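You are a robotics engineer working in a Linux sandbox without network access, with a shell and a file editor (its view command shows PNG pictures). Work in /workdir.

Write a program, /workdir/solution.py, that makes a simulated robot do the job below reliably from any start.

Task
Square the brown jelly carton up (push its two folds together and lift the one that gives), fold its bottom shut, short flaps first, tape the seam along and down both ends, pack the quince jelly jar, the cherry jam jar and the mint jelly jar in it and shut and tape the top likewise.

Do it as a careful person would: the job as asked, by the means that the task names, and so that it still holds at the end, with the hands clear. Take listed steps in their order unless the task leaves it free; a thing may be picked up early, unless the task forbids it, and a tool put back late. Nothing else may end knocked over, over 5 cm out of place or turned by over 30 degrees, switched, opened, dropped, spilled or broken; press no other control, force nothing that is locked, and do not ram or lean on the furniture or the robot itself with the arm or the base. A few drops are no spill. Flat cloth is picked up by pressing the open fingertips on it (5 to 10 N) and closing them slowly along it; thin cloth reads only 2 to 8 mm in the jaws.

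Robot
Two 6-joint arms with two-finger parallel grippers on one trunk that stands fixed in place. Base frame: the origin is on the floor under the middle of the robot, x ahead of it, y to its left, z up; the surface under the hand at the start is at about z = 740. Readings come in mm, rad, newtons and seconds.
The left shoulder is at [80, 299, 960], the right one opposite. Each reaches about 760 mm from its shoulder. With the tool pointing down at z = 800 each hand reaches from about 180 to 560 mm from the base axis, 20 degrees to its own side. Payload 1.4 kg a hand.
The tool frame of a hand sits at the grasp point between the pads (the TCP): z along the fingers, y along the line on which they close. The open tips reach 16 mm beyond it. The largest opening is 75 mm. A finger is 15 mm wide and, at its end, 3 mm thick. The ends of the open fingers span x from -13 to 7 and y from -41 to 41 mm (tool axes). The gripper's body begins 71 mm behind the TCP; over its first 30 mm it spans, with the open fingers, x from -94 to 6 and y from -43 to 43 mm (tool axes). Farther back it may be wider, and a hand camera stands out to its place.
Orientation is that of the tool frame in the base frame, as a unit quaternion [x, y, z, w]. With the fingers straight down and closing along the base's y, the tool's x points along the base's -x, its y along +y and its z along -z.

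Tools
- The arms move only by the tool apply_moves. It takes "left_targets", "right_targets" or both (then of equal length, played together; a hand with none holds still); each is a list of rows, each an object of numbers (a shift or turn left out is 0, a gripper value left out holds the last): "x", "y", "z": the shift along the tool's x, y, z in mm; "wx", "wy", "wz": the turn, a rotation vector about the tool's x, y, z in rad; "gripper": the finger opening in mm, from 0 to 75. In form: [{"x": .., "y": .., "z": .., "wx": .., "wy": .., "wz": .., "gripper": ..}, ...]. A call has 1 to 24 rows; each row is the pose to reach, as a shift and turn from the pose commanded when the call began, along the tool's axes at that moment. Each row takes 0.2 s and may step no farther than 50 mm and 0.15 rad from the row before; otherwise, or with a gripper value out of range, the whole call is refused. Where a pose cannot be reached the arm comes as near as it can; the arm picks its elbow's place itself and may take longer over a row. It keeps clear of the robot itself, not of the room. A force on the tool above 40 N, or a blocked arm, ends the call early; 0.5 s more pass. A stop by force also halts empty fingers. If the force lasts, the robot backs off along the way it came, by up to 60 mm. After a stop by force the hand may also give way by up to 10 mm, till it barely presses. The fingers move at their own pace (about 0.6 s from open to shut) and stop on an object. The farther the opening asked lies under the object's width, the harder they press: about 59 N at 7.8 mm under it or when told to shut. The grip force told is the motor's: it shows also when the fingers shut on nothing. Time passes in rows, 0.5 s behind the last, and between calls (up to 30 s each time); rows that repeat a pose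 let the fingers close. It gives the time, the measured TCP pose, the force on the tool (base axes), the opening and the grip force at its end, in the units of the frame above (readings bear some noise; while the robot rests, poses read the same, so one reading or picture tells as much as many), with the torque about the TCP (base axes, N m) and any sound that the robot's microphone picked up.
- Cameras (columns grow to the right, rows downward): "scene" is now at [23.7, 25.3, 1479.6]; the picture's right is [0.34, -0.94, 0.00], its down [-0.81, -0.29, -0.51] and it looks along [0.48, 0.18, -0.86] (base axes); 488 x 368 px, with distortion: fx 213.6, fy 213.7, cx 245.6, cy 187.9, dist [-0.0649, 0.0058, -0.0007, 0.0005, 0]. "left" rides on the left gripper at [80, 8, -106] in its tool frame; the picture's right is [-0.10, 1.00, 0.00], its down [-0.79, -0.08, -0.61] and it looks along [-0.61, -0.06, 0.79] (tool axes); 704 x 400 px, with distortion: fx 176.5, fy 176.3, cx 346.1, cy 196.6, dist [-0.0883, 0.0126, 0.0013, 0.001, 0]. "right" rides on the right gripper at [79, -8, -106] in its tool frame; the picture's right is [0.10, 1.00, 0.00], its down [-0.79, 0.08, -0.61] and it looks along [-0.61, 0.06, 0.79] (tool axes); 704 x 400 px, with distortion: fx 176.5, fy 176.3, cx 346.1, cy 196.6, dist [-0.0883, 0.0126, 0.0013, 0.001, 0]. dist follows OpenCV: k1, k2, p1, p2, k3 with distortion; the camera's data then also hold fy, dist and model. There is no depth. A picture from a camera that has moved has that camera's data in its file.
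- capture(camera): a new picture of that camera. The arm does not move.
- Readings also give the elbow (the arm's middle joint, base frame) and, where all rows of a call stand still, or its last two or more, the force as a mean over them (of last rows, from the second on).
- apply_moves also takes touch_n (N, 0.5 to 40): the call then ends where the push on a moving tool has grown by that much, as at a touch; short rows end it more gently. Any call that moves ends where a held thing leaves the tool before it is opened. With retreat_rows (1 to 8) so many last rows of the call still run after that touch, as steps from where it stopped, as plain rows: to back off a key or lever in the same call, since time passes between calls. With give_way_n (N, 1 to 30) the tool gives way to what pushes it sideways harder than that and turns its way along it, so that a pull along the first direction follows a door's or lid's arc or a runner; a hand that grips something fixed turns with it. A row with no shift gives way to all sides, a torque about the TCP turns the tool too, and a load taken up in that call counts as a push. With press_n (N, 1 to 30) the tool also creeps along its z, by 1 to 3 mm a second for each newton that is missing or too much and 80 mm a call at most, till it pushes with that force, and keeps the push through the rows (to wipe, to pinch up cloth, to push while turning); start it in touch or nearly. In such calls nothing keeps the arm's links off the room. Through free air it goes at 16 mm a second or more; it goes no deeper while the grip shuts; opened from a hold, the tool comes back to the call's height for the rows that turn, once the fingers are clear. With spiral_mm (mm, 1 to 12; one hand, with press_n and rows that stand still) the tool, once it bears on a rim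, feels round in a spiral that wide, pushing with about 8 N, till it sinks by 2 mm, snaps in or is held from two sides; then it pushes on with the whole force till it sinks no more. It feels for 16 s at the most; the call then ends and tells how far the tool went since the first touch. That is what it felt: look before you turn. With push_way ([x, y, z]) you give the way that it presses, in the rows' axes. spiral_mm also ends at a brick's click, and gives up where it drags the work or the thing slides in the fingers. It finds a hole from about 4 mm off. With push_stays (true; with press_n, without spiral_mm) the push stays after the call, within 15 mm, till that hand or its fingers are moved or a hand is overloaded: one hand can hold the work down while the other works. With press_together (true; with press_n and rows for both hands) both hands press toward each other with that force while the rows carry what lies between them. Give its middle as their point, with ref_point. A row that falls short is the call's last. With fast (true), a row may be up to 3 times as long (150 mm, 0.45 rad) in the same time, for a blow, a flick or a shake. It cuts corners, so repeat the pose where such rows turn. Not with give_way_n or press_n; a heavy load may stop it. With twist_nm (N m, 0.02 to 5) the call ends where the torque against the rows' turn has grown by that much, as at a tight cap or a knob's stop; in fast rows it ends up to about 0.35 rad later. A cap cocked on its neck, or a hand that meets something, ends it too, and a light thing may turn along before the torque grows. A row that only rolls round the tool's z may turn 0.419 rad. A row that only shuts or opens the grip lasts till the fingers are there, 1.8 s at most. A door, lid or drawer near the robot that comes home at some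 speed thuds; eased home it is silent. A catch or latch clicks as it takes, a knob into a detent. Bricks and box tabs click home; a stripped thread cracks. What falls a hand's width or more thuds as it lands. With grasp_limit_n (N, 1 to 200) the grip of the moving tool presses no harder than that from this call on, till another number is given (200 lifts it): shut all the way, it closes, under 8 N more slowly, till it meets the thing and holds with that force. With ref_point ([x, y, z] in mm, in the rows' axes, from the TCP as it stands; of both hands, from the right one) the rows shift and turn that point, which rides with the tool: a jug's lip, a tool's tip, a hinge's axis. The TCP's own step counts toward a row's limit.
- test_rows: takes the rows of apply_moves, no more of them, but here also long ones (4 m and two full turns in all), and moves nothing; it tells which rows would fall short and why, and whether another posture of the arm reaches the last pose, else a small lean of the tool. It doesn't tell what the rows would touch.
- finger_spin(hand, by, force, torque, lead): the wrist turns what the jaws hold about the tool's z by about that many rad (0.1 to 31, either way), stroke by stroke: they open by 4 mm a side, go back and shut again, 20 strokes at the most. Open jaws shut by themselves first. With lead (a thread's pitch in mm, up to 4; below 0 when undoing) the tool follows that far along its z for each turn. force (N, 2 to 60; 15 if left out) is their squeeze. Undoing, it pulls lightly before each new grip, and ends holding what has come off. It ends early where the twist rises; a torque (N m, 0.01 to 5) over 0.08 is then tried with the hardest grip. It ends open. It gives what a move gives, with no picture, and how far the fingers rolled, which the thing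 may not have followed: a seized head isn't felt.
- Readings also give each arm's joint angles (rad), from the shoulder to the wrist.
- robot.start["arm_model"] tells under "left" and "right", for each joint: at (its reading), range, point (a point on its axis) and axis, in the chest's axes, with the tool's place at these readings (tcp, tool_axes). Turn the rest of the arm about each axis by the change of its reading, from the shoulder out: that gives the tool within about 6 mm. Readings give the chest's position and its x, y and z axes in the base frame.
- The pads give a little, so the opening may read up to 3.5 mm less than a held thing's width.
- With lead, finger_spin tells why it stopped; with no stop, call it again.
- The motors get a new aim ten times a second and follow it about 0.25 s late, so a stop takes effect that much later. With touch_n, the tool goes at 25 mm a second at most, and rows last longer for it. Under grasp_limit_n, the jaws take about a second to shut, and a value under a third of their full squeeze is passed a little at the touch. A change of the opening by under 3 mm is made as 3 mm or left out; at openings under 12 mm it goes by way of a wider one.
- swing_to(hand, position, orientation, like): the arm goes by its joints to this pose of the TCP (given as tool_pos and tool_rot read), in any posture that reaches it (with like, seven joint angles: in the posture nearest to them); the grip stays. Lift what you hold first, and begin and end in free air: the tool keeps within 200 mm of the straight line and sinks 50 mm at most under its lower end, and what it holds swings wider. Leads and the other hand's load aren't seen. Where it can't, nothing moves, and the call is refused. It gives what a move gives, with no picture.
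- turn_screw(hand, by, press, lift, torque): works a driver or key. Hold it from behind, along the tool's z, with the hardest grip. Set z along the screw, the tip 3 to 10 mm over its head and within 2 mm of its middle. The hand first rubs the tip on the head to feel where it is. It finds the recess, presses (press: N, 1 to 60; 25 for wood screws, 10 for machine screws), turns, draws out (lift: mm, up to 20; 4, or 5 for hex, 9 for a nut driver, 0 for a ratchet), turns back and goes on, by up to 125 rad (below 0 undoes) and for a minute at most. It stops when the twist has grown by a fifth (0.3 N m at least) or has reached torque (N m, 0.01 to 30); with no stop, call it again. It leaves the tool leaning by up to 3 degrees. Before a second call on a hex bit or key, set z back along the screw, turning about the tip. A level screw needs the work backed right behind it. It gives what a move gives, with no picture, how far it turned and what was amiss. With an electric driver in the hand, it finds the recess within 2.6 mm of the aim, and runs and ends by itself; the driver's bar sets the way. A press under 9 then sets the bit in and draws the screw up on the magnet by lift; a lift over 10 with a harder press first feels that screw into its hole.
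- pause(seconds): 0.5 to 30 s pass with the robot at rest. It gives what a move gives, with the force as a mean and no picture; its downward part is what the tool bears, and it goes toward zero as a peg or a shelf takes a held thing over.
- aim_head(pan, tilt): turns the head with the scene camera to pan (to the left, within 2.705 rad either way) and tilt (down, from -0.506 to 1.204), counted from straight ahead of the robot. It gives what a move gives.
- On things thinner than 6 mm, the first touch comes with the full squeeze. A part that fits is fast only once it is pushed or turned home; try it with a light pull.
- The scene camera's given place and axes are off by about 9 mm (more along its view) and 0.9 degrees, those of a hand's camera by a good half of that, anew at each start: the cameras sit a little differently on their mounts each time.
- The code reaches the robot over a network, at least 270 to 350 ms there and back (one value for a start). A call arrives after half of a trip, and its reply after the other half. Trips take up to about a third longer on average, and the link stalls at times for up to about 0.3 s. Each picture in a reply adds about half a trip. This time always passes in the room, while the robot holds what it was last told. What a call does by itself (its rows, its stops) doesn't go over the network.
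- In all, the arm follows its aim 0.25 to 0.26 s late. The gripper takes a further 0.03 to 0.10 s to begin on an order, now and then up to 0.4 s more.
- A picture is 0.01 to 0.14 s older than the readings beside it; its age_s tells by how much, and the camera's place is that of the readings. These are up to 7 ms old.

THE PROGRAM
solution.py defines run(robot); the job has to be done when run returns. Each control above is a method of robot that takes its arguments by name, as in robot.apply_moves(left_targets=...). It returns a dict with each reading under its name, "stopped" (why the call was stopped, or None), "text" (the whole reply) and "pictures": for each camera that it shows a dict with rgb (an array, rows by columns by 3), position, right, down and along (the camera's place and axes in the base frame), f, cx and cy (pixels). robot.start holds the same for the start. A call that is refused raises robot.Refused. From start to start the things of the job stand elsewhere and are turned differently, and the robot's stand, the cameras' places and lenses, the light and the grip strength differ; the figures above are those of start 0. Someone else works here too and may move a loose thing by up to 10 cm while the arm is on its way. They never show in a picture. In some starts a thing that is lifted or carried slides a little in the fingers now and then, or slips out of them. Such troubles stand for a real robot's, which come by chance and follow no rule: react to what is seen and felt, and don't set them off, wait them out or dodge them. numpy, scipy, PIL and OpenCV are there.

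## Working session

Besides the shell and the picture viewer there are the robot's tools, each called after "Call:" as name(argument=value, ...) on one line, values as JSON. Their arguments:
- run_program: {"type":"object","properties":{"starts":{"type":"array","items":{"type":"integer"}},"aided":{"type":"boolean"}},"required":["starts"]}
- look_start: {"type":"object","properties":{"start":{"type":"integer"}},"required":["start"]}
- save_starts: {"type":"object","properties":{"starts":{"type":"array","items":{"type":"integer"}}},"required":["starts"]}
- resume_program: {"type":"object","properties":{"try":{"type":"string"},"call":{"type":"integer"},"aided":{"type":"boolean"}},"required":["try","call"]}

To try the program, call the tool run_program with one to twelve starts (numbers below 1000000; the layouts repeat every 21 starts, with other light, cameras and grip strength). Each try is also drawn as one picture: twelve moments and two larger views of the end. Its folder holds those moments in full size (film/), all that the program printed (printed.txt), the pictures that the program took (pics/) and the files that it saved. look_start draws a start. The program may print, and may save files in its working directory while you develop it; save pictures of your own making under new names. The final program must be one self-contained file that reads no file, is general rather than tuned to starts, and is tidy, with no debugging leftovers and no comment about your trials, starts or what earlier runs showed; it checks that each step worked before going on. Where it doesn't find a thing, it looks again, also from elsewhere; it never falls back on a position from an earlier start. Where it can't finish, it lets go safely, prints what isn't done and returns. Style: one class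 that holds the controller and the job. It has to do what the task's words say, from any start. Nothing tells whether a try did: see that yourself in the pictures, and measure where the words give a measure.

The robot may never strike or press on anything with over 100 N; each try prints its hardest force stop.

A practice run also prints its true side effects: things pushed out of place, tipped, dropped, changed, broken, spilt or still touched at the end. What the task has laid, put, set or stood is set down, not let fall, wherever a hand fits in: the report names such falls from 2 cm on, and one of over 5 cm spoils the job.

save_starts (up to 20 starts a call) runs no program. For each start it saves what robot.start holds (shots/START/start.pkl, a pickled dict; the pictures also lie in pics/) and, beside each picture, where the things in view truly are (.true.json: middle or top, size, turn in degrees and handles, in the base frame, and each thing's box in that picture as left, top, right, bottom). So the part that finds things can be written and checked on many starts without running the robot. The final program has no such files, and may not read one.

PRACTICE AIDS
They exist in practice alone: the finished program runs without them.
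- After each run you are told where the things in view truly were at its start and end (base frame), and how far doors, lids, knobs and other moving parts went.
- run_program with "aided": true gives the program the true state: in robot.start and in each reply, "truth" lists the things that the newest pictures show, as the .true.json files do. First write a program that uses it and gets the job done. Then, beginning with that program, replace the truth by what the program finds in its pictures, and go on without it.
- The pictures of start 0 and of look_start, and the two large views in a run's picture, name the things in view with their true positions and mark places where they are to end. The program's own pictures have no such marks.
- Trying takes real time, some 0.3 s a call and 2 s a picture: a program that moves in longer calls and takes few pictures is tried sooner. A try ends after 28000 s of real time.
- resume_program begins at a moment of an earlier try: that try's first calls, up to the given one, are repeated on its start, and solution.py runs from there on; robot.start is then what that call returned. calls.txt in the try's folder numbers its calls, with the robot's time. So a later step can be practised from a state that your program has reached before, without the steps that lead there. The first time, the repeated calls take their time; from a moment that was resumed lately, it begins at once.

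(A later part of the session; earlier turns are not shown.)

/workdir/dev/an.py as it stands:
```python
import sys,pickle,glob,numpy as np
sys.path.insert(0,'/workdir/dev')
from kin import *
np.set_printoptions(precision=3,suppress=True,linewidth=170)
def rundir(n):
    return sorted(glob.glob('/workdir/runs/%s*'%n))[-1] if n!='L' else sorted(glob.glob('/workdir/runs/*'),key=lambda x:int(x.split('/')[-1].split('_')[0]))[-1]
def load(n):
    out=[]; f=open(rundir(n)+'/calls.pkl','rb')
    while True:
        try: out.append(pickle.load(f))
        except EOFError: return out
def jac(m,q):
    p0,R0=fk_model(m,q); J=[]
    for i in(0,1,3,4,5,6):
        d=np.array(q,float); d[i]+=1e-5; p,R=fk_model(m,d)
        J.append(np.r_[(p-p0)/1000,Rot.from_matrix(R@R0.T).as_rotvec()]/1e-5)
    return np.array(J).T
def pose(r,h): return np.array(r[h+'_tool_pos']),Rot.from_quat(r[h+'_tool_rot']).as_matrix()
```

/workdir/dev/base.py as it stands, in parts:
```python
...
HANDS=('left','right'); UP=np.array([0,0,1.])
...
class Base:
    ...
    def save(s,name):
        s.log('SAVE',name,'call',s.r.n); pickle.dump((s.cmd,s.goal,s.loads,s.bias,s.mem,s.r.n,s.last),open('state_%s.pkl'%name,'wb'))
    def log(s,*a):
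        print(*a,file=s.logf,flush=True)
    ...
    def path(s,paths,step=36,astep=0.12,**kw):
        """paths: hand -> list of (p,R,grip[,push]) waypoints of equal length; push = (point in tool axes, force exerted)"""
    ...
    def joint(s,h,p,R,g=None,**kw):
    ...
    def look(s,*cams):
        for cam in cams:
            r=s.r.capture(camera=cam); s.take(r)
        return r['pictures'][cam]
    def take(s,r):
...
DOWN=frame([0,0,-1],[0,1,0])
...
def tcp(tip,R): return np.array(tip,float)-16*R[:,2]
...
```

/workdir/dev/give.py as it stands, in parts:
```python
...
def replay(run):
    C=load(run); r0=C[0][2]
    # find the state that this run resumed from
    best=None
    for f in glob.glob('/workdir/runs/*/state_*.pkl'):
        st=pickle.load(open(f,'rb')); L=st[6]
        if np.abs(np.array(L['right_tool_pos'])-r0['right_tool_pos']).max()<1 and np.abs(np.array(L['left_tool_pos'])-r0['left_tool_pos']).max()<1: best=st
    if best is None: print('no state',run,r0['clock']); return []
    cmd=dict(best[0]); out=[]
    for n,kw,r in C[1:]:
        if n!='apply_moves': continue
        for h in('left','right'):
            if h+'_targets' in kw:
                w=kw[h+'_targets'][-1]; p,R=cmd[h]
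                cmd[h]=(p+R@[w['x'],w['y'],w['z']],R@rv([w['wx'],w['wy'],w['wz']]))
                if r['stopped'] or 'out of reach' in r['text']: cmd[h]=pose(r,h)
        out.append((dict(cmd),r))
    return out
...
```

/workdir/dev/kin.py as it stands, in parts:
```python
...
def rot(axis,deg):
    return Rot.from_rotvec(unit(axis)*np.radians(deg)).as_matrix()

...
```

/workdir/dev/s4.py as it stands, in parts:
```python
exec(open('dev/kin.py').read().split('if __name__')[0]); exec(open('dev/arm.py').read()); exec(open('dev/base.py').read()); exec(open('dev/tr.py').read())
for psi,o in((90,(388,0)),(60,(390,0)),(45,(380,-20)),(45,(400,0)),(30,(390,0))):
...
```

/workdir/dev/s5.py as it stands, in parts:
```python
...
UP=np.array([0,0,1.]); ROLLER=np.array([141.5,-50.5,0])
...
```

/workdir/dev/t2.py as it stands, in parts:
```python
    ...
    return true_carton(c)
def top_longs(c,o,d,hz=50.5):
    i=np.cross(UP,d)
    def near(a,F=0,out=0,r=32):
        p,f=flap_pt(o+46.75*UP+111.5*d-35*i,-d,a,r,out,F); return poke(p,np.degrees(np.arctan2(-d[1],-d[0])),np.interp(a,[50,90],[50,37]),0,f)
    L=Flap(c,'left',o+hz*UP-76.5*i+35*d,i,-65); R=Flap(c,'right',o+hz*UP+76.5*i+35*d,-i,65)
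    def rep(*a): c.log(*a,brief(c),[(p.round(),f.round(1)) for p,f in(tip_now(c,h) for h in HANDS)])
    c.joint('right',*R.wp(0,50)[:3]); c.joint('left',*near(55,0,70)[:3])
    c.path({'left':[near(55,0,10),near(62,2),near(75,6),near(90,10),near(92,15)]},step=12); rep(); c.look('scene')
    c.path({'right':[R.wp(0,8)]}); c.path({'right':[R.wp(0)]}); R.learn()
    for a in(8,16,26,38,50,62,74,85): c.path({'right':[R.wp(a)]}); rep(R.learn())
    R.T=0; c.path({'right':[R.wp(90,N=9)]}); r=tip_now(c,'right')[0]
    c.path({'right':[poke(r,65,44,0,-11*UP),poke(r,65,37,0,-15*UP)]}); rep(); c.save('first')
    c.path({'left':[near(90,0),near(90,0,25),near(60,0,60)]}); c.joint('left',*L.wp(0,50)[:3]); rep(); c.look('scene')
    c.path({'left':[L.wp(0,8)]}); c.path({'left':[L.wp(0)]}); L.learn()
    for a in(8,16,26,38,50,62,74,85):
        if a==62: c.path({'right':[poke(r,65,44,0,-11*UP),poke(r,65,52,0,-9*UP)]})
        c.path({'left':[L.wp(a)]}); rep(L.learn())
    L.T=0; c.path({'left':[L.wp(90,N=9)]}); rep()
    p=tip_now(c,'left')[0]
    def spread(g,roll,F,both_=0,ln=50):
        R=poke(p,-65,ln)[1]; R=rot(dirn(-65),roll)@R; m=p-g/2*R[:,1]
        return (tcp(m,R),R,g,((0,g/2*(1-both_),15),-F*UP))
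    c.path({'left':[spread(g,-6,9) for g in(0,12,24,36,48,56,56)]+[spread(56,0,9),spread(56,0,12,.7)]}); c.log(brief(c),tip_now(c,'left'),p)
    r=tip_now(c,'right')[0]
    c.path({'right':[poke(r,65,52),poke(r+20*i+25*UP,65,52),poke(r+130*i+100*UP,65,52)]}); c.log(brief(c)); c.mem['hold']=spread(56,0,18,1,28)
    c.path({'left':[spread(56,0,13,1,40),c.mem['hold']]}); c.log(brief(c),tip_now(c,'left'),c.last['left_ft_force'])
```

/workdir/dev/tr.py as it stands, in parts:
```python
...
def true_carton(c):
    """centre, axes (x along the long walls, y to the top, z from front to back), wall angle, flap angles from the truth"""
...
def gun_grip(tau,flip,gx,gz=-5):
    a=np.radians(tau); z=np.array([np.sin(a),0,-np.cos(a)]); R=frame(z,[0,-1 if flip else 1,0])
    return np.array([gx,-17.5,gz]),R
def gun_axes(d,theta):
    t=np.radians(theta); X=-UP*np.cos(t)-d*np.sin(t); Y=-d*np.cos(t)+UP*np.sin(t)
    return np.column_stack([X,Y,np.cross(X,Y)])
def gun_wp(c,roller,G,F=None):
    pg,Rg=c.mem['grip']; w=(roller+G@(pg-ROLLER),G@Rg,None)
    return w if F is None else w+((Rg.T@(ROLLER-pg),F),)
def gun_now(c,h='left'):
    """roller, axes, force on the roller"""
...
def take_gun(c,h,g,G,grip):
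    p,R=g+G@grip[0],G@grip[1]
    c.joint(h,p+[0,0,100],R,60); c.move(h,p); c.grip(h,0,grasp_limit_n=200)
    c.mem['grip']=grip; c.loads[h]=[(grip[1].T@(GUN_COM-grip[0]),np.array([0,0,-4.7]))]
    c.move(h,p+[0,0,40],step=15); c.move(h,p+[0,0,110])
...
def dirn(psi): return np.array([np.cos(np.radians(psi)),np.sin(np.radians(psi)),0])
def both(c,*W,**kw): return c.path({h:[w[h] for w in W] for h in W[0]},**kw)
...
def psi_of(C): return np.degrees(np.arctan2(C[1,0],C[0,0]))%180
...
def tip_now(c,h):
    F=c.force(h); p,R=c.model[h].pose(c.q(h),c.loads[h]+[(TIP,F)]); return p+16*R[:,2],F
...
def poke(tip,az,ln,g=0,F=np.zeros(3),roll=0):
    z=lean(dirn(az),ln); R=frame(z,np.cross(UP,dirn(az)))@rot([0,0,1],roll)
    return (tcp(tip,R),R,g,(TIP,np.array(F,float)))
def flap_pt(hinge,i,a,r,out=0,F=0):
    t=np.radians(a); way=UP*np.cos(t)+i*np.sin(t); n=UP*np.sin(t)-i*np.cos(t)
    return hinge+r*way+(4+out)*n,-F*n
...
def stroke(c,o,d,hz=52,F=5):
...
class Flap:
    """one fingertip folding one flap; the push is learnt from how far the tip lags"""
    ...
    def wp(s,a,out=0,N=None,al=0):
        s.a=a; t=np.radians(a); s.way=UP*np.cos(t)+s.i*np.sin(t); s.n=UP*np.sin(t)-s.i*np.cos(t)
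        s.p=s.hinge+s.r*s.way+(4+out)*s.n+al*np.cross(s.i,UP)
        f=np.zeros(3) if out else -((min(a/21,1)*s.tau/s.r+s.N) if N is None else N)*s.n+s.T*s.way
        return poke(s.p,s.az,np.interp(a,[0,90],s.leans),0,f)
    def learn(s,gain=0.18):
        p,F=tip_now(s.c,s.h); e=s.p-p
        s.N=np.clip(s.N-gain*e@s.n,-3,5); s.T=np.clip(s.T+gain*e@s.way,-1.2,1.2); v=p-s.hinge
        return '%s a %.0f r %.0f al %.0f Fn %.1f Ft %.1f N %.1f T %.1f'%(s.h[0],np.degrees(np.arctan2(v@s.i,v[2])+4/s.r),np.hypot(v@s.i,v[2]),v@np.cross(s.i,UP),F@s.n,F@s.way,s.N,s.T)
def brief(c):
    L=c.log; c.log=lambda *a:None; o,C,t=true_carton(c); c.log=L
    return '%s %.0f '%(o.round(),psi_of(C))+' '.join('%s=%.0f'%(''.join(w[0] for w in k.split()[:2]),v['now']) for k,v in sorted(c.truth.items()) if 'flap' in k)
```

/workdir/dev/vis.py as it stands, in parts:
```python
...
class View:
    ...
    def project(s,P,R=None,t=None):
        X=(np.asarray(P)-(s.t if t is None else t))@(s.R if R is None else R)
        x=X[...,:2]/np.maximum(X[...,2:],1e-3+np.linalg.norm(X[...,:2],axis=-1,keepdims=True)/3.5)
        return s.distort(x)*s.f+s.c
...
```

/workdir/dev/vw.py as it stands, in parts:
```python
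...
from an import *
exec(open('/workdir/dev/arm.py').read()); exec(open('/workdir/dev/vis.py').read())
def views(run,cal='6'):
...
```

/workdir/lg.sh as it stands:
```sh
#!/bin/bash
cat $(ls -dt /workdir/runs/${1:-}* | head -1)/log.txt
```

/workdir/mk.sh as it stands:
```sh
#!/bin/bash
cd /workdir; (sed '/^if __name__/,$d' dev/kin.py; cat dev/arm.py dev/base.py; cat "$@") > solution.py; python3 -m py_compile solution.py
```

View /workdir/runs/059_start6/film.png

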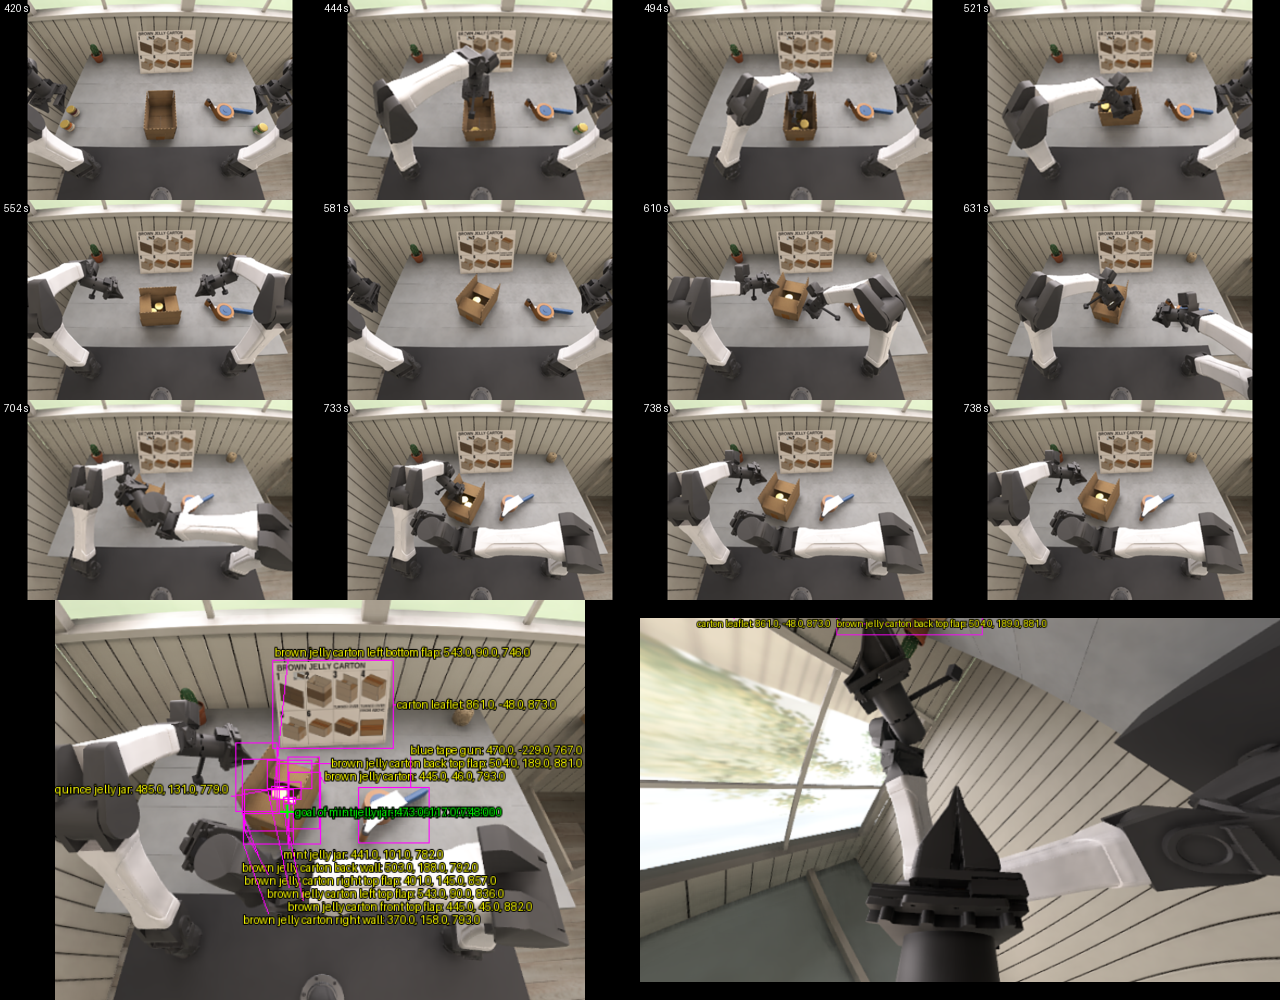

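```bash
cd /workdir; python3 - <<'E'
s=open('dev/t2.py').read()
s=s[:s.index('def top_longs')]+'''def top_longs(c,o,d,hz=50.5):
    i=np.cross(UP,d)
    def near(a,F=0,out=0,r=34,side=0):
        p,f=flap_pt(o+46.75*UP+111.5*d-30*i,-d,a,r,out,F); return poke(p,np.degrees(np.arctan2(-d[1],-d[0])),np.interp(a,[55,90],[35,15]),0,f+side*i)
    L=Flap(c,'left',o+hz*UP-76.5*i+35*d,i,-65); R=Flap(c,'right',o+hz*UP+76.5*i+50*d,-i,65,r=57)
    def rep(*a): c.log(*a,brief(c),*[x for p,f in(tip_now(c,h) for h in HANDS) for x in(p.round(),f.round(1))])
    c.joint('right',*R.wp(0,50)[:3]); c.joint('left',*near(55,0,70)[:3])
    c.path({'left':[near(55,0,10),near(62,2),near(75,6),near(90,10),near(98,20)]},step=12); rep(); c.look('scene')
    c.path({'right':[R.wp(0,8)]}); c.path({'right':[R.wp(0)]}); R.learn()
    for a in(8,16,26,38,50,62,74,85): both(c,{'right':R.wp(a),'left':near(98,20,side=4*min(1,a/16)*np.cos(np.radians(a)))}); rep(R.learn())
    R.T=0; c.path({'right':[R.wp(90,N=9)]}); r=tip_now(c,'right')[0]; c.save('first')
    c.path({'left':[near(98,0),near(90,0,25),near(60,0,70)]}); c.joint('left',*L.wp(0,50)[:3])
    c.path({'right':[poke(r,65,44,0,-11*UP),poke(r,65,33,0,-20*UP)]}); rep(); c.look('scene')
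    c.path({'left':[L.wp(0,8)]}); c.path({'left':[L.wp(0)]}); L.learn()
    for a in(8,16,26,38,50,62,74,85):
        both(c,{'left':L.wp(a),'right':poke(r,65,np.interp(a,[50,74],[33,52]),0,-np.interp(a,[50,74],[20,9])*UP-4*min(1,a/16)*np.cos(np.radians(a))*(a<55)*i)}); rep(L.learn())
    L.T=0; c.path({'left':[L.wp(90,N=9)]}); rep()
    p=tip_now(c,'left')[0]
    def spread(g,roll,F,both_=0,ln=50):
        R=poke(p,-65,ln)[1]; R=rot(dirn(-65),roll)@R; m=p-g/2*R[:,1]
        return (tcp(m,R),R,g,((0,g/2*(1-both_),15),-F*UP))
    c.path({'left':[spread(g,-6,9) for g in(0,12,24,36,48,56,56)]+[spread(56,0,9),spread(56,0,12,.7)]}); rep()
    r=tip_now(c,'right')[0]
    c.path({'right':[poke(r,65,52),poke(r+20*i+25*UP,65,52),poke(r+130*i+100*UP,65,52)]}); rep(); c.mem['hold']=spread(56,0,18,1,28)
    c.path({'left':[spread(56,0,13,1,40),c.mem['hold']]}); rep()
'''
open('dev/t2.py','w').write(s)
s=open('dev/tr.py').read()
s=s.replace("for k,v in sorted(c.truth.items()) if 'flap' in k)","for k,v in sorted(c.truth.items()) if c.mem.get('end','top')+' flap' in k)")
open('dev/tr.py','w').write(s)
E
cat > dev/e33.py <<'E'
def run(robot):
    c=Base(robot,6,('059','station')); c.quiet=True
    o,C,t=c.mem['carton']; d=dirn(psi_of(C))
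    top_longs(c,o,d); c.look('scene'); c.save('held')
E
./mk.sh dev/tr.py dev/t2.py dev/e33.py
```

```text
(no output)
```

Call:
resume_program(try="059_start6", call=290, aided=true)

```text
start 6: the program ran to its end; ended at 631 s after 34 calls; force stops 0; side effects: jelly carton right top is still touched; jelly carton front top is still touched; picture: runs/060_start6/film.png
truly, at the start (base frame, mm): quince jelly jar middle [517.0, 249.0, 776.0], turned 7.0 degrees; brown jelly carton inside top [435.0, 36.0, 818.0], turned -104.0 degrees; cherry jam jar middle [635.0, -6.0, 776.0], turned -33.0 degrees; mint jelly jar middle [336.0, -267.0, 776.0], turned -78.0 degrees; brown jelly carton back bottom flap middle [356.0, -99.0, 751.0], turned to 0.0 degrees (shut 90.0, open 0.0); brown jelly carton left bottom flap middle [404.0, 80.0, 748.0], turned to 0.0 degrees (shut 90.0, open 0.0); brown jelly carton back wall middle [442.0, -121.0, 751.0], turned to 178.0 degrees (shut 90.0, open 0.0); brown jelly carton front bottom flap middle [392.0, 46.0, 742.0], turned to 0.0 degrees (shut 90.0, open 0.0); brown jelly carton left wall middle [487.0, 59.0, 748.0], turned to 2.0 degrees (shut 90.0, open 0.0); brown jelly carton back top flap middle [528.0, -142.0, 751.0], turned to 0.0 degrees (shut 90.0, open 0.0); brown jelly carton left top flap middle [569.0, 38.0, 748.0], turned to 0.0 degrees (shut 90.0, open 0.0); blue tape gun middle [539.0, -406.0, 769.0], turned 10.0 degrees
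truly, at the end (base frame, mm): brown jelly carton middle [413.0, -59.0, 792.0], turned 148.0 degrees; brown jelly carton right top flap middle [388.0, 48.0, 830.0], turned to 104.1 degrees (shut 90.0, open 0.0); brown jelly carton right wall middle [356.0, 67.0, 792.0], turned to 87.4 degrees (shut 90.0, open 0.0); brown jelly carton back top flap middle [495.0, 86.0, 879.0], turned to -20.4 degrees (shut 90.0, open 0.0); brown jelly carton back wall middle [488.0, 75.0, 792.0], turned to 92.6 degrees (shut 90.0, open 0.0); brown jelly carton front top flap middle [429.0, -33.0, 866.0], turned to 52.7 degrees (shut 90.0, open 0.0); brown jelly carton front bottom flap middle [433.0, -27.0, 742.0], turned to 90.0 degrees (shut 90.0, open 0.0); brown jelly carton left top flap middle [513.0, -32.0, 835.0], turned to 95.8 degrees (shut 90.0, open 0.0); brown jelly carton left wall middle [546.0, -51.0, 792.0], turned to 87.4 degrees (shut 90.0, open 0.0); blue tape gun middle [397.0, -444.0, 769.0], turned 80.0 degrees
truly, parts that move: brown jelly carton back bottom flap turns from 90 (shut) to 0 (open) degrees: 0 at the start, 0 to 90 on the way, 90 at the end; brown jelly carton left bottom flap turns from 90 (shut) to 0 (open) degrees: 0 at the start, 0 to 89.7 on the way, 89.7 at the end; brown jelly carton back wall turns from 90 (shut) to 0 (open) degrees: 178 at the start, 92.6 to 178 on the way, 92.6 at the end; brown jelly carton front bottom flap turns from 90 (shut) to 0 (open) degrees: 0 at the start, 0 to 90 on the way, 90 at the end; brown jelly carton left wall turns from 90 (shut) to 0 (open) degrees: 2 at the start, 2 to 87.4 on the way, 87.4 at the end; brown jelly carton back top flap turns from 90 (shut) to 0 (open) degrees: 0 at the start, -38.1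 to 0 on the way, -20.4 at the end; brown jelly carton left top flap turns from 90 (shut) to 0 (open) degrees: 0 at the start, 0 to 95.8 on the way, 95.8 at the end; brown jelly carton right top flap turns from 90 (shut) to 0 (open) degrees: 61.8 at the start, 61.7 to 104.2 on the way, 104.1 at the end
```

```bash
cd /workdir; ./lg.sh | sed 's/array//g; s/  */ /g; s/\. / /g' | cut -c1-200; ./v.py L 4 1.3 '*scene:120,60,380,290'
```

```text
[451 7 792.] 148 bt=-1 ft=-0 lt=96 rt=104 [397 75 836.] [ 2 -1.6 19.5] [340 -77 901.] [-0.3 -0.8 0.6]
r a 8 r 59 al -2 Fn 4.0 Ft 0.7 N 0.5 T -0.6 [451 7 792.] 148 bt=-1 ft=7 lt=96 rt=104 [396 74 836.] [ 3.4 0 19.3] [369 -27 902.] [-2 -3.3 1.2]
r a 13 r 50 al -3 Fn 6.1 Ft -0.2 N 0.8 T 0.6 [451 7 792.] 148 bt=-1 ft=13 lt=96 rt=104 [397 74 836.] [ 4.5 1.6 19.3] [370 -23 892.] [-3.1 -5 1.5]
r a 25 r 58 al -1 Fn 10.0 Ft -0.7 N 1.0 T 0.6 [451 7 792.] 148 bt=-1 ft=23 lt=96 rt=104 [395 75 835.] [ 4.3 1.4 19.1] [378 -13 897.] [-5 -7.8 3.7]
r a 37 r 59 al -1 Fn 9.6 Ft -0.7 N 1.2 T 0.3 [451 7 792.] 148 bt=-1 ft=35 lt=96 rt=104 [395 75 835.] [ 4.1 1.1 19.1] [384 -3 892.] [-4.1 -6.8 5.3]
r a 49 r 59 al -2 Fn 9.3 Ft -0.4 N 1.5 T 0.0 [451 7 792.] 148 bt=-1 ft=48 lt=96 rt=104 [397 74 836.] [ 3.8 0.5 19.4] [388 5 885.] [-3.3 -5.3 6.9]
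r a 60 r 59 al -2 Fn 10.3 Ft -0.6 N 1.9 T -0.2 [451 7 792.] 148 bt=-1 ft=60 lt=96 rt=104 [395 75 835.] [ 3.4 -0.1 19 ] [392 11 876.] [-2.9 -4.5 8.8]
r a 73 r 58 al -0 Fn 9.7 Ft -0.0 N 2.1 T -0.4 [451 7 792.] 148 bt=-1 ft=75 lt=96 rt=104 [396 75 836.] [ 3 -0.8 19.2] [397 15 864.] [-1.5 -2.3 9.3]
r a 87 r 52 al -3 Fn 10.9 Ft -1.4 N 1.7 T 0.5 [451 7 792.] 148 bt=-1 ft=90 lt=96 rt=104 [395 76 835.] [ 2.5 -1.4 19 ] [393 14 849.] [-1.3 -2 10.7]
SAVE first call 305
[451 7 792.] 148 bt=-35 ft=90 lt=96 rt=90 [464 116 903.] [-4.1 -2.5 1.4] [392 15 847.] [-0.5 -0.2 20.2]
l a 20 r 65 al -0 Fn 0.5 Ft 2.9 N -2.5 T -1.2 [451 8 792.] 148 bt=-17 ft=90 lt=96 rt=90 [452 76 906.] [ 0.3 -0.1 3 ] [392 14 847.] [-1.2 -1.6 20 ]
l a 28 r 64 al 2 Fn 1.4 Ft 2.8 N -3.0 T -1.2 [451 8 792.] 148 bt=-17 ft=90 lt=96 rt=90 [446 71 901.] [0.1 0.7 3.1] [393 15 847.] [-2 -3 19.7]
l a 46 r 62 al 9 Fn 1.3 Ft 2.0 N -3.0 T -1.2 [451 8 792.] 148 bt=-18 ft=90 lt=96 rt=90 [432 61 889.] [ 0.6 -0 2.4] [393 15 847.] [-1.8 -3 19.6]
l a 59 r 57 al 16 Fn 2.9 Ft 2.1 N -3.0 T -1.2 [451 8 792.] 148 bt=-18 ft=90 lt=96 rt=90 [423 60 876.] [-0.9 1.7 3.5] [392 15 847.] [-1.7 -2.8 19.8]
l a 61 r 52 al 14 Fn 6.6 Ft 1.9 N -3.0 T -0.8 [451 8 792.] 148 bt=-18 ft=90 lt=96 rt=90 [426 62 871.] [-2.2 4.5 6.3] [393 14 847.] [-1.4 -2.4 19.9]
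l a 63 r 49 al 10 Fn 8.9 Ft 0.6 N -3.0 T 0.0 [451 8 792.] 148 bt=-17 ft=90 lt=96 rt=90 [431 60 868.] [-2.5 5.8 8.2] [394 12 848.] [ 0.4 -0.7 14.8]
l a 67 r 50 al 3 Fn 9.6 Ft -1.5 N -2.0 T 0.9 [451 8 792.] 148 bt=-16 ft=90 lt=96 rt=90 [435 55 866.] [-2.2 6.2 8.8] [395 17 850.] [0.3 0.3 8.9]
l a 71 r 47 al -1 Fn 11.4 Ft -3.6 N -0.0 T 1.2 [451 8 792.] 148 bt=-19 ft=90 lt=96 rt=90 [440 54 861.] [-1.5 6.3 11 ] [395 16 850.] [0.6 0.5 8.6]
[451 8 792.] 148 bt=-29 ft=90 lt=96 rt=90 [452 67 852.] [ 0.6 5.5 12.1] [395 16 850.] [0.6 0.5 8.6]
[451 8 792.] 148 bt=-38 ft=90 lt=96 rt=104 [416 58 835.] [ 2.5 -3 6.7] [395 16 849.] [0.4 0.3 8.7]
[451 8 792.] 148 bt=-36 ft=53 lt=96 rt=104 [416 58 835.] [ 2.3 -2.7 6.9] [324 -95 951.] [-1.2 -1.3 1.4]
[451 8 792.] 148 bt=-20 ft=53 lt=96 rt=104 [409 58 833.] [-0.7 -2.2 13.7] [325 -96 950.] [-1.4 -1.6 1.8]
SAVE held call 324
/workdir/runs/060_start6 4 (299, 1352, 3)
```

View /workdir/tmp/m.png

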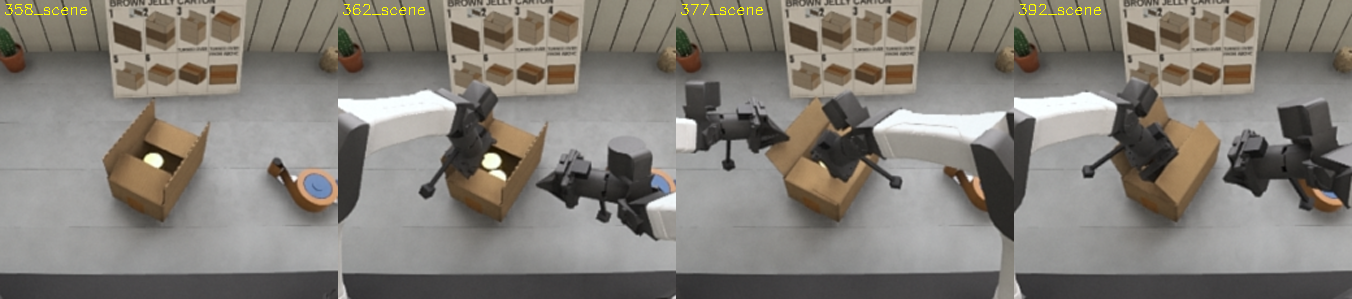

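```bash
cd /workdir; python3 - <<'E'
s=open('dev/t2.py').read()
s=s.replace("c.path({'left':[near(98,0),near(90,0,25),near(60,0,70)]}); c.joint('left',*L.wp(0,50)[:3])",
 "p,Rr,g=L.wp(0,50)[:3]; c.path({'left':[near(98,0),near(90,0,115),(p+70*UP,Rr,0),(p,Rr,0)]})")
open('dev/t2.py','w').write(s)
E
cat > dev/e33.py <<'E'
def run(robot):
    c=Base(robot,6,('059','station')); c.quiet=True
    o,C,t=c.mem['carton']; d=dirn(psi_of(C))
    top_longs(c,o,d); c.look('scene'); c.save('held')
    assert c.truth['back top flap']['now']>80
    g,G=np.array([397,-444,769.]),rot(UP,80)
    c.joint('right',[380,-400,980],DOWN,60)
    take_gun(c,'right',g,G,gun_grip(20,True,-50)); gun_now(c,'right')
    G=gun_axes(d,0); r=o-160*d+5*UP
    assert c.joint('right',*gun_wp(c,r+[-40,-120,20],gun_axes(dirn(130),0))[:2]); c.path({'right':[gun_wp(c,r,G)]}); gun_now(c,'right'); o,C,t=true_carton(c); c.look('right'); c.save('gun')
    stroke(c,o,d)
    c.look('scene'); c.joint('right',*gun_wp(c,np.array([400,-300,950.]),gun_axes(dirn(120),0))[:2]); c.look('scene'); true_carton(c)
    i=np.cross(UP,d); at=lambda across,along,up=0:o+(54.5+up)*UP+across*i+along*d
    c.path({'left':[poke(at(-52,20),-105,45,0),poke(at(-150,20,80),-65,60,0)]}); true_carton(c); c.save('taped'); c.look('scene')
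E
./mk.sh dev/tr.py dev/t2.py dev/e33.py
```

```text
(no output)
```

Call:
resume_program(try="059_start6", call=290, aided=true)

```text
start 6: the program ran to its end; ended at 731 s after 83 calls; force stops 0; side effects: jelly carton back top is still touched; porch tape gun is still touched; picture: runs/061_start6/film.png
truly, at the start (base frame, mm): quince jelly jar middle [517.0, 249.0, 776.0], turned 7.0 degrees; brown jelly carton inside top [435.0, 36.0, 818.0], turned -104.0 degrees; cherry jam jar middle [635.0, -6.0, 776.0], turned -33.0 degrees; mint jelly jar middle [336.0, -267.0, 776.0], turned -78.0 degrees; brown jelly carton back bottom flap middle [356.0, -99.0, 751.0], turned to 0.0 degrees (shut 90.0, open 0.0); brown jelly carton left bottom flap middle [404.0, 80.0, 748.0], turned to 0.0 degrees (shut 90.0, open 0.0); brown jelly carton back wall middle [442.0, -121.0, 751.0], turned to 178.0 degrees (shut 90.0, open 0.0); brown jelly carton front bottom flap middle [392.0, 46.0, 742.0], turned to 0.0 degrees (shut 90.0, open 0.0); brown jelly carton left wall middle [487.0, 59.0, 748.0], turned to 2.0 degrees (shut 90.0, open 0.0); brown jelly carton back top flap middle [528.0, -142.0, 751.0], turned to 0.0 degrees (shut 90.0, open 0.0); brown jelly carton left top flap middle [569.0, 38.0, 748.0], turned to 0.0 degrees (shut 90.0, open 0.0); blue tape gun middle [539.0, -406.0, 769.0], turned 10.0 degrees
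truly, at the end (base frame, mm): brown jelly carton middle [413.0, -59.0, 792.0], turned 148.0 degrees; brown jelly carton back top flap middle [468.0, 42.0, 843.0], turned to 90.3 degrees (shut 90.0, open 0.0); brown jelly carton back wall middle [488.0, 75.0, 792.0], turned to 92.6 degrees (shut 90.0, open 0.0); blue tape gun middle [282.0, 113.0, 1072.0], turned -30.0 degrees; brown jelly carton right top flap middle [389.0, 48.0, 839.0], turned to 90.0 degrees (shut 90.0, open 0.0); brown jelly carton front top flap middle [433.0, -27.0, 843.0], turned to 90.2 degrees (shut 90.0, open 0.0); brown jelly carton left top flap middle [513.0, -32.0, 835.0], turned to 95.7 degrees (shut 90.0, open 0.0); brown jelly carton right wall middle [355.0, 66.0, 792.0], turned to 87.4 degrees (shut 90.0, open 0.0); carton leaflet middle [861.0, -48.0, 873.0], turned -87.0 degrees
truly, parts that move: brown jelly carton back bottom flap turns from 90 (shut) to 0 (open) degrees: 0 at the start, 0 to 0 on the way, 0 at the end; brown jelly carton left bottom flap turns from 90 (shut) to 0 (open) degrees: 0 at the start, 0 to 89.7 on the way, 89.7 at the end; brown jelly carton back wall turns from 90 (shut) to 0 (open) degrees: 178 at the start, 92.6 to 178 on the way, 92.6 at the end; brown jelly carton front bottom flap turns from 90 (shut) to 0 (open) degrees: 0 at the start, 0 to 90 on the way, 90 at the end; brown jelly carton left wall turns from 90 (shut) to 0 (open) degrees: 2 at the start, 2 to 87.4 on the way, 87.4 at the end; brown jelly carton back top flap turns from 90 (shut) to 0 (open) degrees: 0 at the start, -1.1 to 90.3 on the way, 90.3 at the end; brown jelly carton left top flap turns from 90 (shut) to 0 (open) degrees: 0 at the start, 0 to 95.8 on the way,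 95.7 at the end; brown jelly carton front top flap turns from 90 (shut) to 0 (open) degrees: -0.3 at the start, -0.3 to 90.5 on the way, 90.2 at the end
```

```bash
cd /workdir; ./lg.sh | sed 's/array//g; s/  */ /g; s/\. / /g' | cut -c1-170 | tail -n +11; ./v.py L 4 1.3 '*scene:120,60,380,290'
```

```text
[450 7 792.] 148 bt=-1 ft=90 lt=96 rt=90 [490 137 900.] [ 0.4 -0 0.1] [390 16 847.] [-0.3 0.1 20.1]
l a 10 r 54 al 2 Fn 2.8 Ft 0.3 N -0.4 T 0.5 [450 7 792.] 148 bt=8 ft=90 lt=96 rt=90 [457 87 896.] [0.1 3.2 0.7] [390 15 847.] [-1.2 -1.8 20 ]
l a 16 r 54 al 2 Fn 6.0 Ft 0.4 N -0.5 T 0.5 [450 7 792.] 148 bt=13 ft=90 lt=96 rt=90 [454 83 895.] [1.5 5.8 2.1] [390 16 847.] [-2 -3.1 19.8]
l a 26 r 53 al 1 Fn 7.9 Ft 0.3 N -0.5 T 0.7 [450 7 792.] 148 bt=24 ft=90 lt=96 rt=90 [450 75 892.] [2.2 6.8 3.7] [391 16 847.] [-1.8 -2.9 19.7]
l a 37 r 53 al 1 Fn 7.8 Ft -0.6 N -0.4 T 0.8 [450 7 792.] 148 bt=36 ft=90 lt=96 rt=90 [445 67 887.] [3 5.7 4.3] [391 16 847.] [-1.8 -2.8 19.9]
l a 46 r 53 al 0 Fn 9.3 Ft -0.8 N 0.3 T 1.1 [450 7 792.] 148 bt=46 ft=90 lt=96 rt=90 [442 62 883.] [2 6.5 6.6] [391 15 847.] [-1.3 -2.2 19.7]
l a 75 r 63 al 11 Fn 5.8 Ft -0.3 N -2.0 T -0.3 [450 7 792.] 148 bt=76 ft=90 lt=96 rt=90 [421 47 864.] [2.3 2.1 4.9] [392 13 848.] [-0.1 -1 15.2]
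l a 79 r 57 al 6 Fn 6.2 Ft 0.8 N -2.9 T -0.9 [450 8 792.] 148 bt=81 ft=90 lt=96 rt=90 [427 48 858.] [-0.7 1.5 6.2] [393 18 850.] [0.8 0.9 8.1]
l a 80 r 49 al -3 Fn 6.2 Ft -0.1 N -2.2 T 0.2 [450 8 792.] 148 bt=83 ft=90 lt=96 rt=90 [439 50 854.] [-0.3 0.9 6.1] [393 18 849.] [0.8 0.9 8.1]
[450 8 792.] 148 bt=90 ft=90 lt=96 rt=90 [434 47 850.] [-1 1.7 11.1] [393 18 849.] [0.8 0.8 8.2]
[450 8 792.] 148 bt=86 ft=90 lt=96 rt=90 [423 48 853.] [-2.3 4 16.2] [386 19 849.] [-1.1 -0.3 10.2]
[450 8 792.] 148 bt=90 ft=90 lt=96 rt=90 [413 37 850.] [ 1.3 -0.6 11 ] [318 -89 950.] [ 1 1.6 -1.6]
[450 8 792.] 148 bt=90 ft=90 lt=96 rt=90 [410 36 848.] [ 0.4 -0.5 16.9] [318 -88 950.] [ 1 1.8 -1.7]
SAVE held call 323
 ROLLER [ 471 -311 880.] X [0.17 0.99 0.01] F [ 0.2 0.6 -0.1] g 22.0 ctr [ 397 -441 879.] [397.0, -443.0, 876.0] ('h', ([ 398., -536., 878.]), [398.0, -538.0, 876.0])
 ROLLER [589 -72 805.] X [ 0.02 0.01 -1 ] F [-0.2 -0.2 1 ] g 22.0 ctr [ 630 -100 947.] [631.0, -100.0, 950.0] ('h', ([ 613., -92., 1040.]), [614.0, -92.0, 1043.0])
 CARTON [450 8 792.] X [-0.85 0.52 -0 ] Y [0 0 1.] open 87.4 bt=90 ft=90 lt=96 rt=90
SAVE gun call 332
#333 cmd -150 -60 -8 0 0 | al -149 up -54 lat -5 th -8 Fd 0.1 Fz 0.4 Fl -0.4 off 0 0 0 [450 8 792.] bt=90 ft=90
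#334 cmd -140 -60 -8 0 0 | al -141 up -65 lat 2 th -8 Fd 0.1 Fz -0.1 Fl -0.1 off -1 -3 3 [450 8 792.] bt=90 ft=90
#335 cmd -132 -60 -8 0 0 | al -134 up -59 lat -1 th -8 Fd -0.0 Fz 0.2 Fl -0.2 off 0 -1 2 [450 8 792.] bt=90 ft=90
#336 cmd -125 -60 -8 1 0 | al -125 up -60 lat -1 th -8 Fd -0.9 Fz 0.2 Fl -0.3 off 1 -1 2 [450 8 792.] bt=90 ft=90
 !! None ['heard: rip']
#337 cmd -125 -60 -8 5 0 | al -123 up -60 lat -1 th -8 Fd -4.8 Fz 0.1 Fl -0.4 off 1 -1 2 [450 8 792.] bt=90 ft=90
 !! None ['heard: snap, rip']
#338 cmd -125 -35 -8 5 0 | al -123 up -39 lat -0 th -8 Fd -4.7 Fz -0.6 Fl -0.8 off 1 -1 2 [450 8 792.] bt=90 ft=90
 !! None ['heard: rip']
#339 cmd -125 -8 -8 5 0 | al -122 up -11 lat -0 th -8 Fd -4.7 Fz -0.6 Fl -0.8 off 1 -1 2 [450 8 792.] bt=90 ft=90
#340 cmd -128 -3 -8 0 0 | al -128 up 1 lat -1 th -7 Fd -0.1 Fz 0.6 Fl -0.2 off 1 -1 2 [450 8 792.] bt=90 ft=90
#341 cmd -128 18 -6 0 0 | al -127 up 17 lat -0 th -6 Fd 0.2 Fz 0.1 Fl -0.2 off 1 -1 2 [450 8 792.] bt=90 ft=90
#342 cmd -102 18 0 0 0 | al -100 up 19 lat -1 th -0 Fd 0.2 Fz 0.1 Fl -0.4 off 1 -1 2 [450 8 792.] bt=90 ft=90
#343 cmd -102 13 0 0 -1 | al -102 up 11 lat 3 th -0 Fd 0.0 Fz 1.2 Fl 0.3 off 1 -1 2 [450 8 792.] bt=90 ft=90
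 !! None ['heard: rip']
#344 cmd -102 13 0 0 -5 | al -102 up 11 lat 4 th -0 Fd -0.1 Fz 5.0 Fl 0.2 off 1 -1 2 [450 8 792.] bt=90 ft=90
 !! None ['heard: rip']
#345 cmd -75 13 2 0 -5 | al -82 up 11 lat 2 th 3 Fd -0.4 Fz 4.7 Fl -0.2 off 1 -1 2 [450 8 792.] bt=90 ft=90
 !! None ['heard: rip']
#346 cmd -48 13 5 0 -5 | al -54 up 11 lat 3 th 6 Fd -0.3 Fz 4.8 Fl 0.0 off 1 -1 2 [450 8 792.] bt=90 ft=90
SAVE side call 347
 !! None ['heard: rip']
#348 cmd -20 13 12 0 -5 | al -23 up 11 lat 4 th 12 Fd -0.3 Fz 4.9 Fl 0.0 off 1 -1 2 [450 8 792.] bt=90 ft=90
 !! None ['heard: rip, rip']
#349 cmd 10 13 22 0 -5 | al 8 up 10 lat 5 th 22 Fd -0.3 Fz 4.5 Fl -0.4 off 1 -1 2 [450 8 792.] bt=90 ft=90
 !! None ['heard: rip, rip']
#350 cmd 50 13 35 0 -5 | al 51 up 10 lat 7 th 35 Fd 0.5 Fz 5.7 Fl 1.0 off 1 -1 2 [450 8 792.] bt=90 ft=90
 !! None ['heard: rip, rip']
#351 cmd 85 13 46 0 -5 | al 84 up 10 lat 8 th 46 Fd 0.4 Fz 5.1 Fl 0.8 off 1 -1 2 [450 8 792.] bt=90 ft=90
 !! None ['heard: rip']
#352 cmd 106 13 52 0 -5 | al 106 up 10 lat 9 th 52 Fd 0.7 Fz 5.2 Fl 1.2 off 1 -1 2 [450 8 792.] bt=90 ft=90
SAVE edge call 352
#353 cmd 110 17 54 0 0 | al 114 up 19 lat 1 th 54 Fd 0.7 Fz 0.6 Fl 0.4 off 1 -1 2 [450 8 792.] bt=90 ft=90
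#354 cmd 133 15 54 0 0 | al 136 up 18 lat -0 th 53 Fd 0.5 Fz 0.6 Fl 0.2 off 1 -1 2 [450 8 792.] bt=90 ft=90
#355 cmd 133 -14 54 0 0 | al 136 up -9 lat -1 th 53 Fd 1.2 Fz 1.4 Fl 0.8 off -0 -3 2 [450 8 792.] bt=90 ft=90
#356 cmd 125 -14 54 -1 0 | al 123 up -13 lat 3 th 54 Fd 2.1 Fz 1.6 Fl 1.2 off -2 -6 3 [450 8 792.] bt=90 ft=90
 !! None ['heard: rip']
#358 cmd 125 -14 54 -5 0 | al 122 up -13 lat 4 th 54 Fd 6.0 Fz 1.5 Fl 1.1 off -2 -6 3 [450 8 792.] bt=90 ft=90
 !! None ['heard: rip']
#359 cmd 125 -38 54 -5 0 | al 123 up -35 lat 3 th 54 Fd 6.4 Fz 2.0 Fl 1.4 off -2 -6 3 [450 8 792.] bt=90 ft=90
 !! None ['heard: rip, snap, rip']
#360 cmd 125 -62 54 -5 0 | al 123 up -59 lat 2 th 54 Fd 6.2 Fz 2.0 Fl 1.1 off -2 -6 3 [450 8 792.] bt=90 ft=90
SAVE down call 360
#361 cmd 125 -62 46 -5 0 | al 122 up -62 lat 1 th 47 Fd 5.7 Fz 1.8 Fl 1.0 off -2 -6 3 [450 8 792.] bt=90 ft=90
 !! None ['heard: snap']
#362 cmd 125 -62 40 -5 0 | al 123 up -62 lat 0 th 41 Fd 5.5 Fz 1.9 Fl 0.9 off -2 -6 3 [450 8 792.] bt=90 ft=90
#363 cmd 125 -62 34 -5 0 | al 125 up -60 lat -3 th 35 Fd 5.9 Fz 2.9 Fl 1.8 off -2 -6 3 [450 8 792.] bt=90 ft=90
#364 cmd 125 -62 28 -5 0 | al 128 up -53 lat -11 th 28 Fd 5.9 Fz 3.3 Fl 1.6 off -2 -6 3 [450 8 792.] bt=90 ft=90
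#365 cmd 150 -62 30 0 0 | al 152 up -61 lat -1 th 29 Fd 1.2 Fz 2.6 Fl 2.1 off -2 -6 3 [450 8 792.] bt=90 ft=90
#366 cmd 170 -40 30 0 0 | al 170 up -45 lat -0 th 30 Fd 0.1 Fz 0.0 Fl -0.2 off -2 -6 3 [450 8 792.] bt=90 ft=90
#367 cmd 170 30 30 0 0 | al 171 up 26 lat -0 th 30 Fd 0.2 Fz 0.4 Fl 0.3 off -2 -6 3 [450 8 792.] bt=90 ft=90
#368 cmd 170 80 30 0 0 | al 171 up 76 lat -1 th 30 Fd 0.1 Fz 0.2 Fl -0.0 off -2 -6 3 [450 8 792.] bt=90 ft=90
 !! None ['right hand out of reach, approached as far as the arm can: row 1 (row 1: the arm would meet the other arm; short by 37.0 mm and 0.035 rad)']
 CARTON [450 8 792.] X [-0.85 0.52 -0 ] Y [0 0 1.] open 87.4 bt=90 ft=90 lt=96 rt=90
 !! None ['left hand out of reach, approached as far as the arm can: row 1 (row 1: the arm would meet the other arm; short by 33.0 mm and 0.122 rad)']
 CARTON [450 8 792.] X [-0.85 0.52 -0 ] Y [0 0 1.] open 87.4 bt=90 ft=90 lt=96 rt=90
SAVE taped call 372
/workdir/runs/061_start6 7 (598, 1352, 3)
```

View /workdir/tmp/m.png

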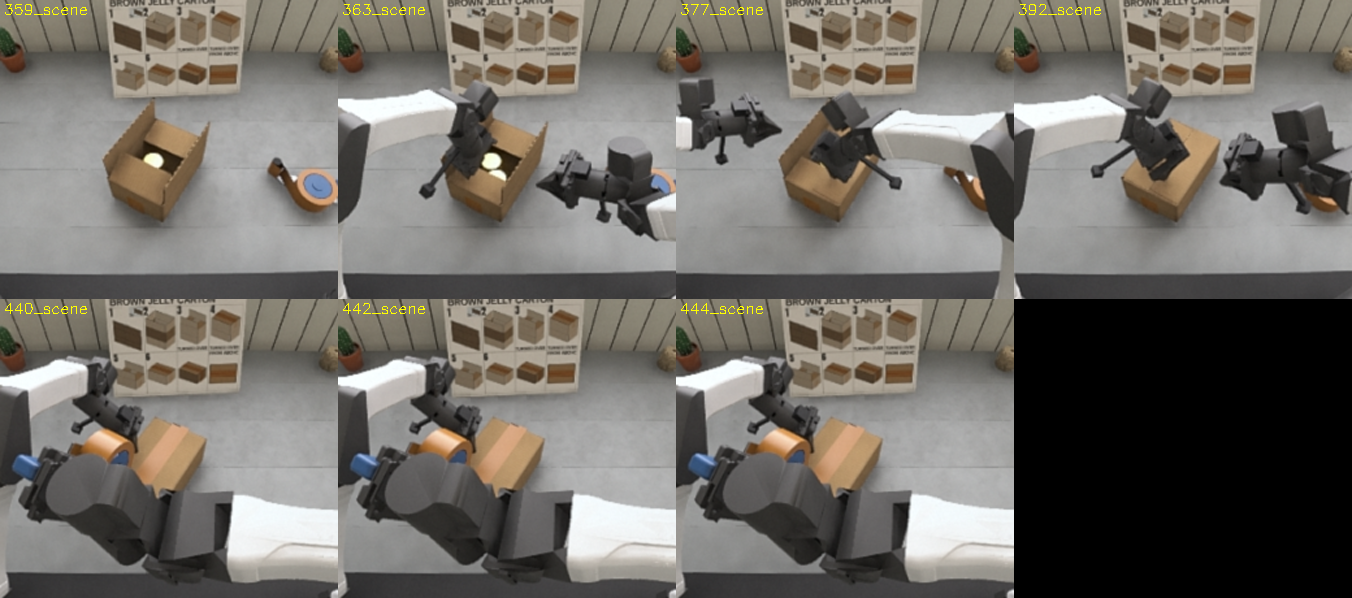

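```bash
cd /workdir; python3 - <<'E'
import sys,json,glob; sys.path.insert(0,'dev')
from an import *
import cv2
ims=[]
for k in range(20):
    T={}
    for f in glob.glob('shots/%d/pics/*.true.json'%k):
        j=json.load(open(f)); 
        for t in (j if isinstance(j,list) else j.get('things',j.get('truth'))): T[t['name'].replace('brown jelly carton ','')]=t
    s=pickle.load(open('shots/%d/start.pkl'%k,'rb'))
    g=lambda n:tuple(int(v) for v in T[n].get('centre',T[n].get('top'))[:2]) if n in T else None
    print(k,'C',g('inside'),T.get('inside',{}).get('yaw'),'J',g('quince jelly jar'),g('cherry jam jar'),g('mint jelly jar'),'G',g('blue tape gun'),T.get('blue tape gun',{}).get('yaw'),'L',g('carton leaflet'),'hands',np.round(s['left_tool_pos']).astype(int),np.round(s['right_tool_pos']).astype(int))
    p=s['pictures']['scene']
    exec(open('dev/vis.py').read())
    v=View(p); X,Y=np.meshgrid(np.arange(1000,50,-5.),np.arange(850,-850,-5.),indexing='ij')
    uv=v.project(np.stack([X,Y,0*X+740],-1)); im=cv2.remap(p['rgb'],uv[...,0].astype('f4'),uv[...,1].astype('f4'),1)
    im=cv2.resize(im,None,fx=.9,fy=.9); cv2.putText(im,str(k),(3,14),0,.5,(255,255,0)); ims.append(im[...,::-1])
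cv2.imwrite('tmp/m.png',np.vstack([np.hstack(ims[i:i+5]) for i in range(0,20,5)]))
E
```

```text
0 C (494, 92) 8.0 J (372, 409) (264, 201) (477, -93) G None None L None hands [ 275  284 1033] [273  -1 977]
1 C (476, -138) -90.0 J (481, 163) (571, 134) (349, -183) G None None L None hands [278 444 975] [ 342 -198  976]
2 C (431, 179) -62.0 J (328, 112) (430, 440) (641, -50) G None None L None hands [ 304  254 1006] [273 -13 976]
3 C (461, -137) -83.0 J (329, -117) (556, 61) (435, -468) G None None L None hands [272   8 976] [ 300 -258  975]
4 C (494, 168) -124.0 J (346, 211) (486, 344) (514, -170) G None None L None hands [ 321  231 1000] [272  -8 975]
5 C (440, 136) -110.0 J (434, 376) (568, 309) (321, -145) G None None L None hands [270 288 976] [272   5 977]
6 C (435, 36) -104.0 J (517, 249) (635, -6) (336, -267) G (539, -406) 10.0 L None hands [307 128 977] [320 -96 976]
7 C (430, 1) -58.0 J (488, 300) (666, 246) (383, -269) G None None L None hands [298 144 975] [268 -54 975]
8 C (414, -8) -112.0 J (499, 202) (639, 112) (588, -303) G None None L None hands [ 302  140 1000] [ 258  -87 1023]
9 C (521, -200) -127.0 J (501, 48) (308, -180) (299, -549) G None None L None hands [270 -39 978] [ 304 -361 1027]
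10 C (463, 188) -62.0 J (367, 50) (517, 378) (451, -70) G None None L None hands [310 312 975] [270 -46 975]
11 C (548, -180) -152.0 J (514, -2) (689, -18) (401, -95) G (306, -527) -35.0 L None hands [289 415 972] [ 320 -232 1019]
12 C (537, 10) 163.0 J (760, 237) (544, 261) (490, -302) G None None L None hands [255 470 975] [316 -99 976]
13 C (474, 192) -126.0 J (332, 233) (479, 371) (362, -189) G None None L None hands [ 299  256 1009] [270 -27 974]
14 C (410, 52) -179.0 J (594, 201) (392, 242) (393, -243) G (539, -406) 10.0 L None hands [ 277  186 1020] [ 316 -109  976]
15 C (457, -151) -96.0 J (607, 189) (512, 142) (268, -332) G None None L None hands [284 429 974] [ 293 -161  977]
16 C (531, 155) 179.0 J (440, 344) (648, 319) (526, -114) G None None L None hands [358 257 976] [268 -51 977]
17 C (477, 42) -94.0 J (378, 227) (695, 165) (485, -277) G (539, -406) 10.0 L None hands [ 304  138 1006] [ 312 -118  976]
18 C (407, -49) -75.0 J (640, 177) (465, 223) (316, -172) G None None L None hands [253 470 974] [ 260  -88 1000]
19 C (506, -40) -117.0 J (526, 181) (671, 142) (293, -161) G None None L None hands [ 262  461 1023] [ 254 -105 1012]
```

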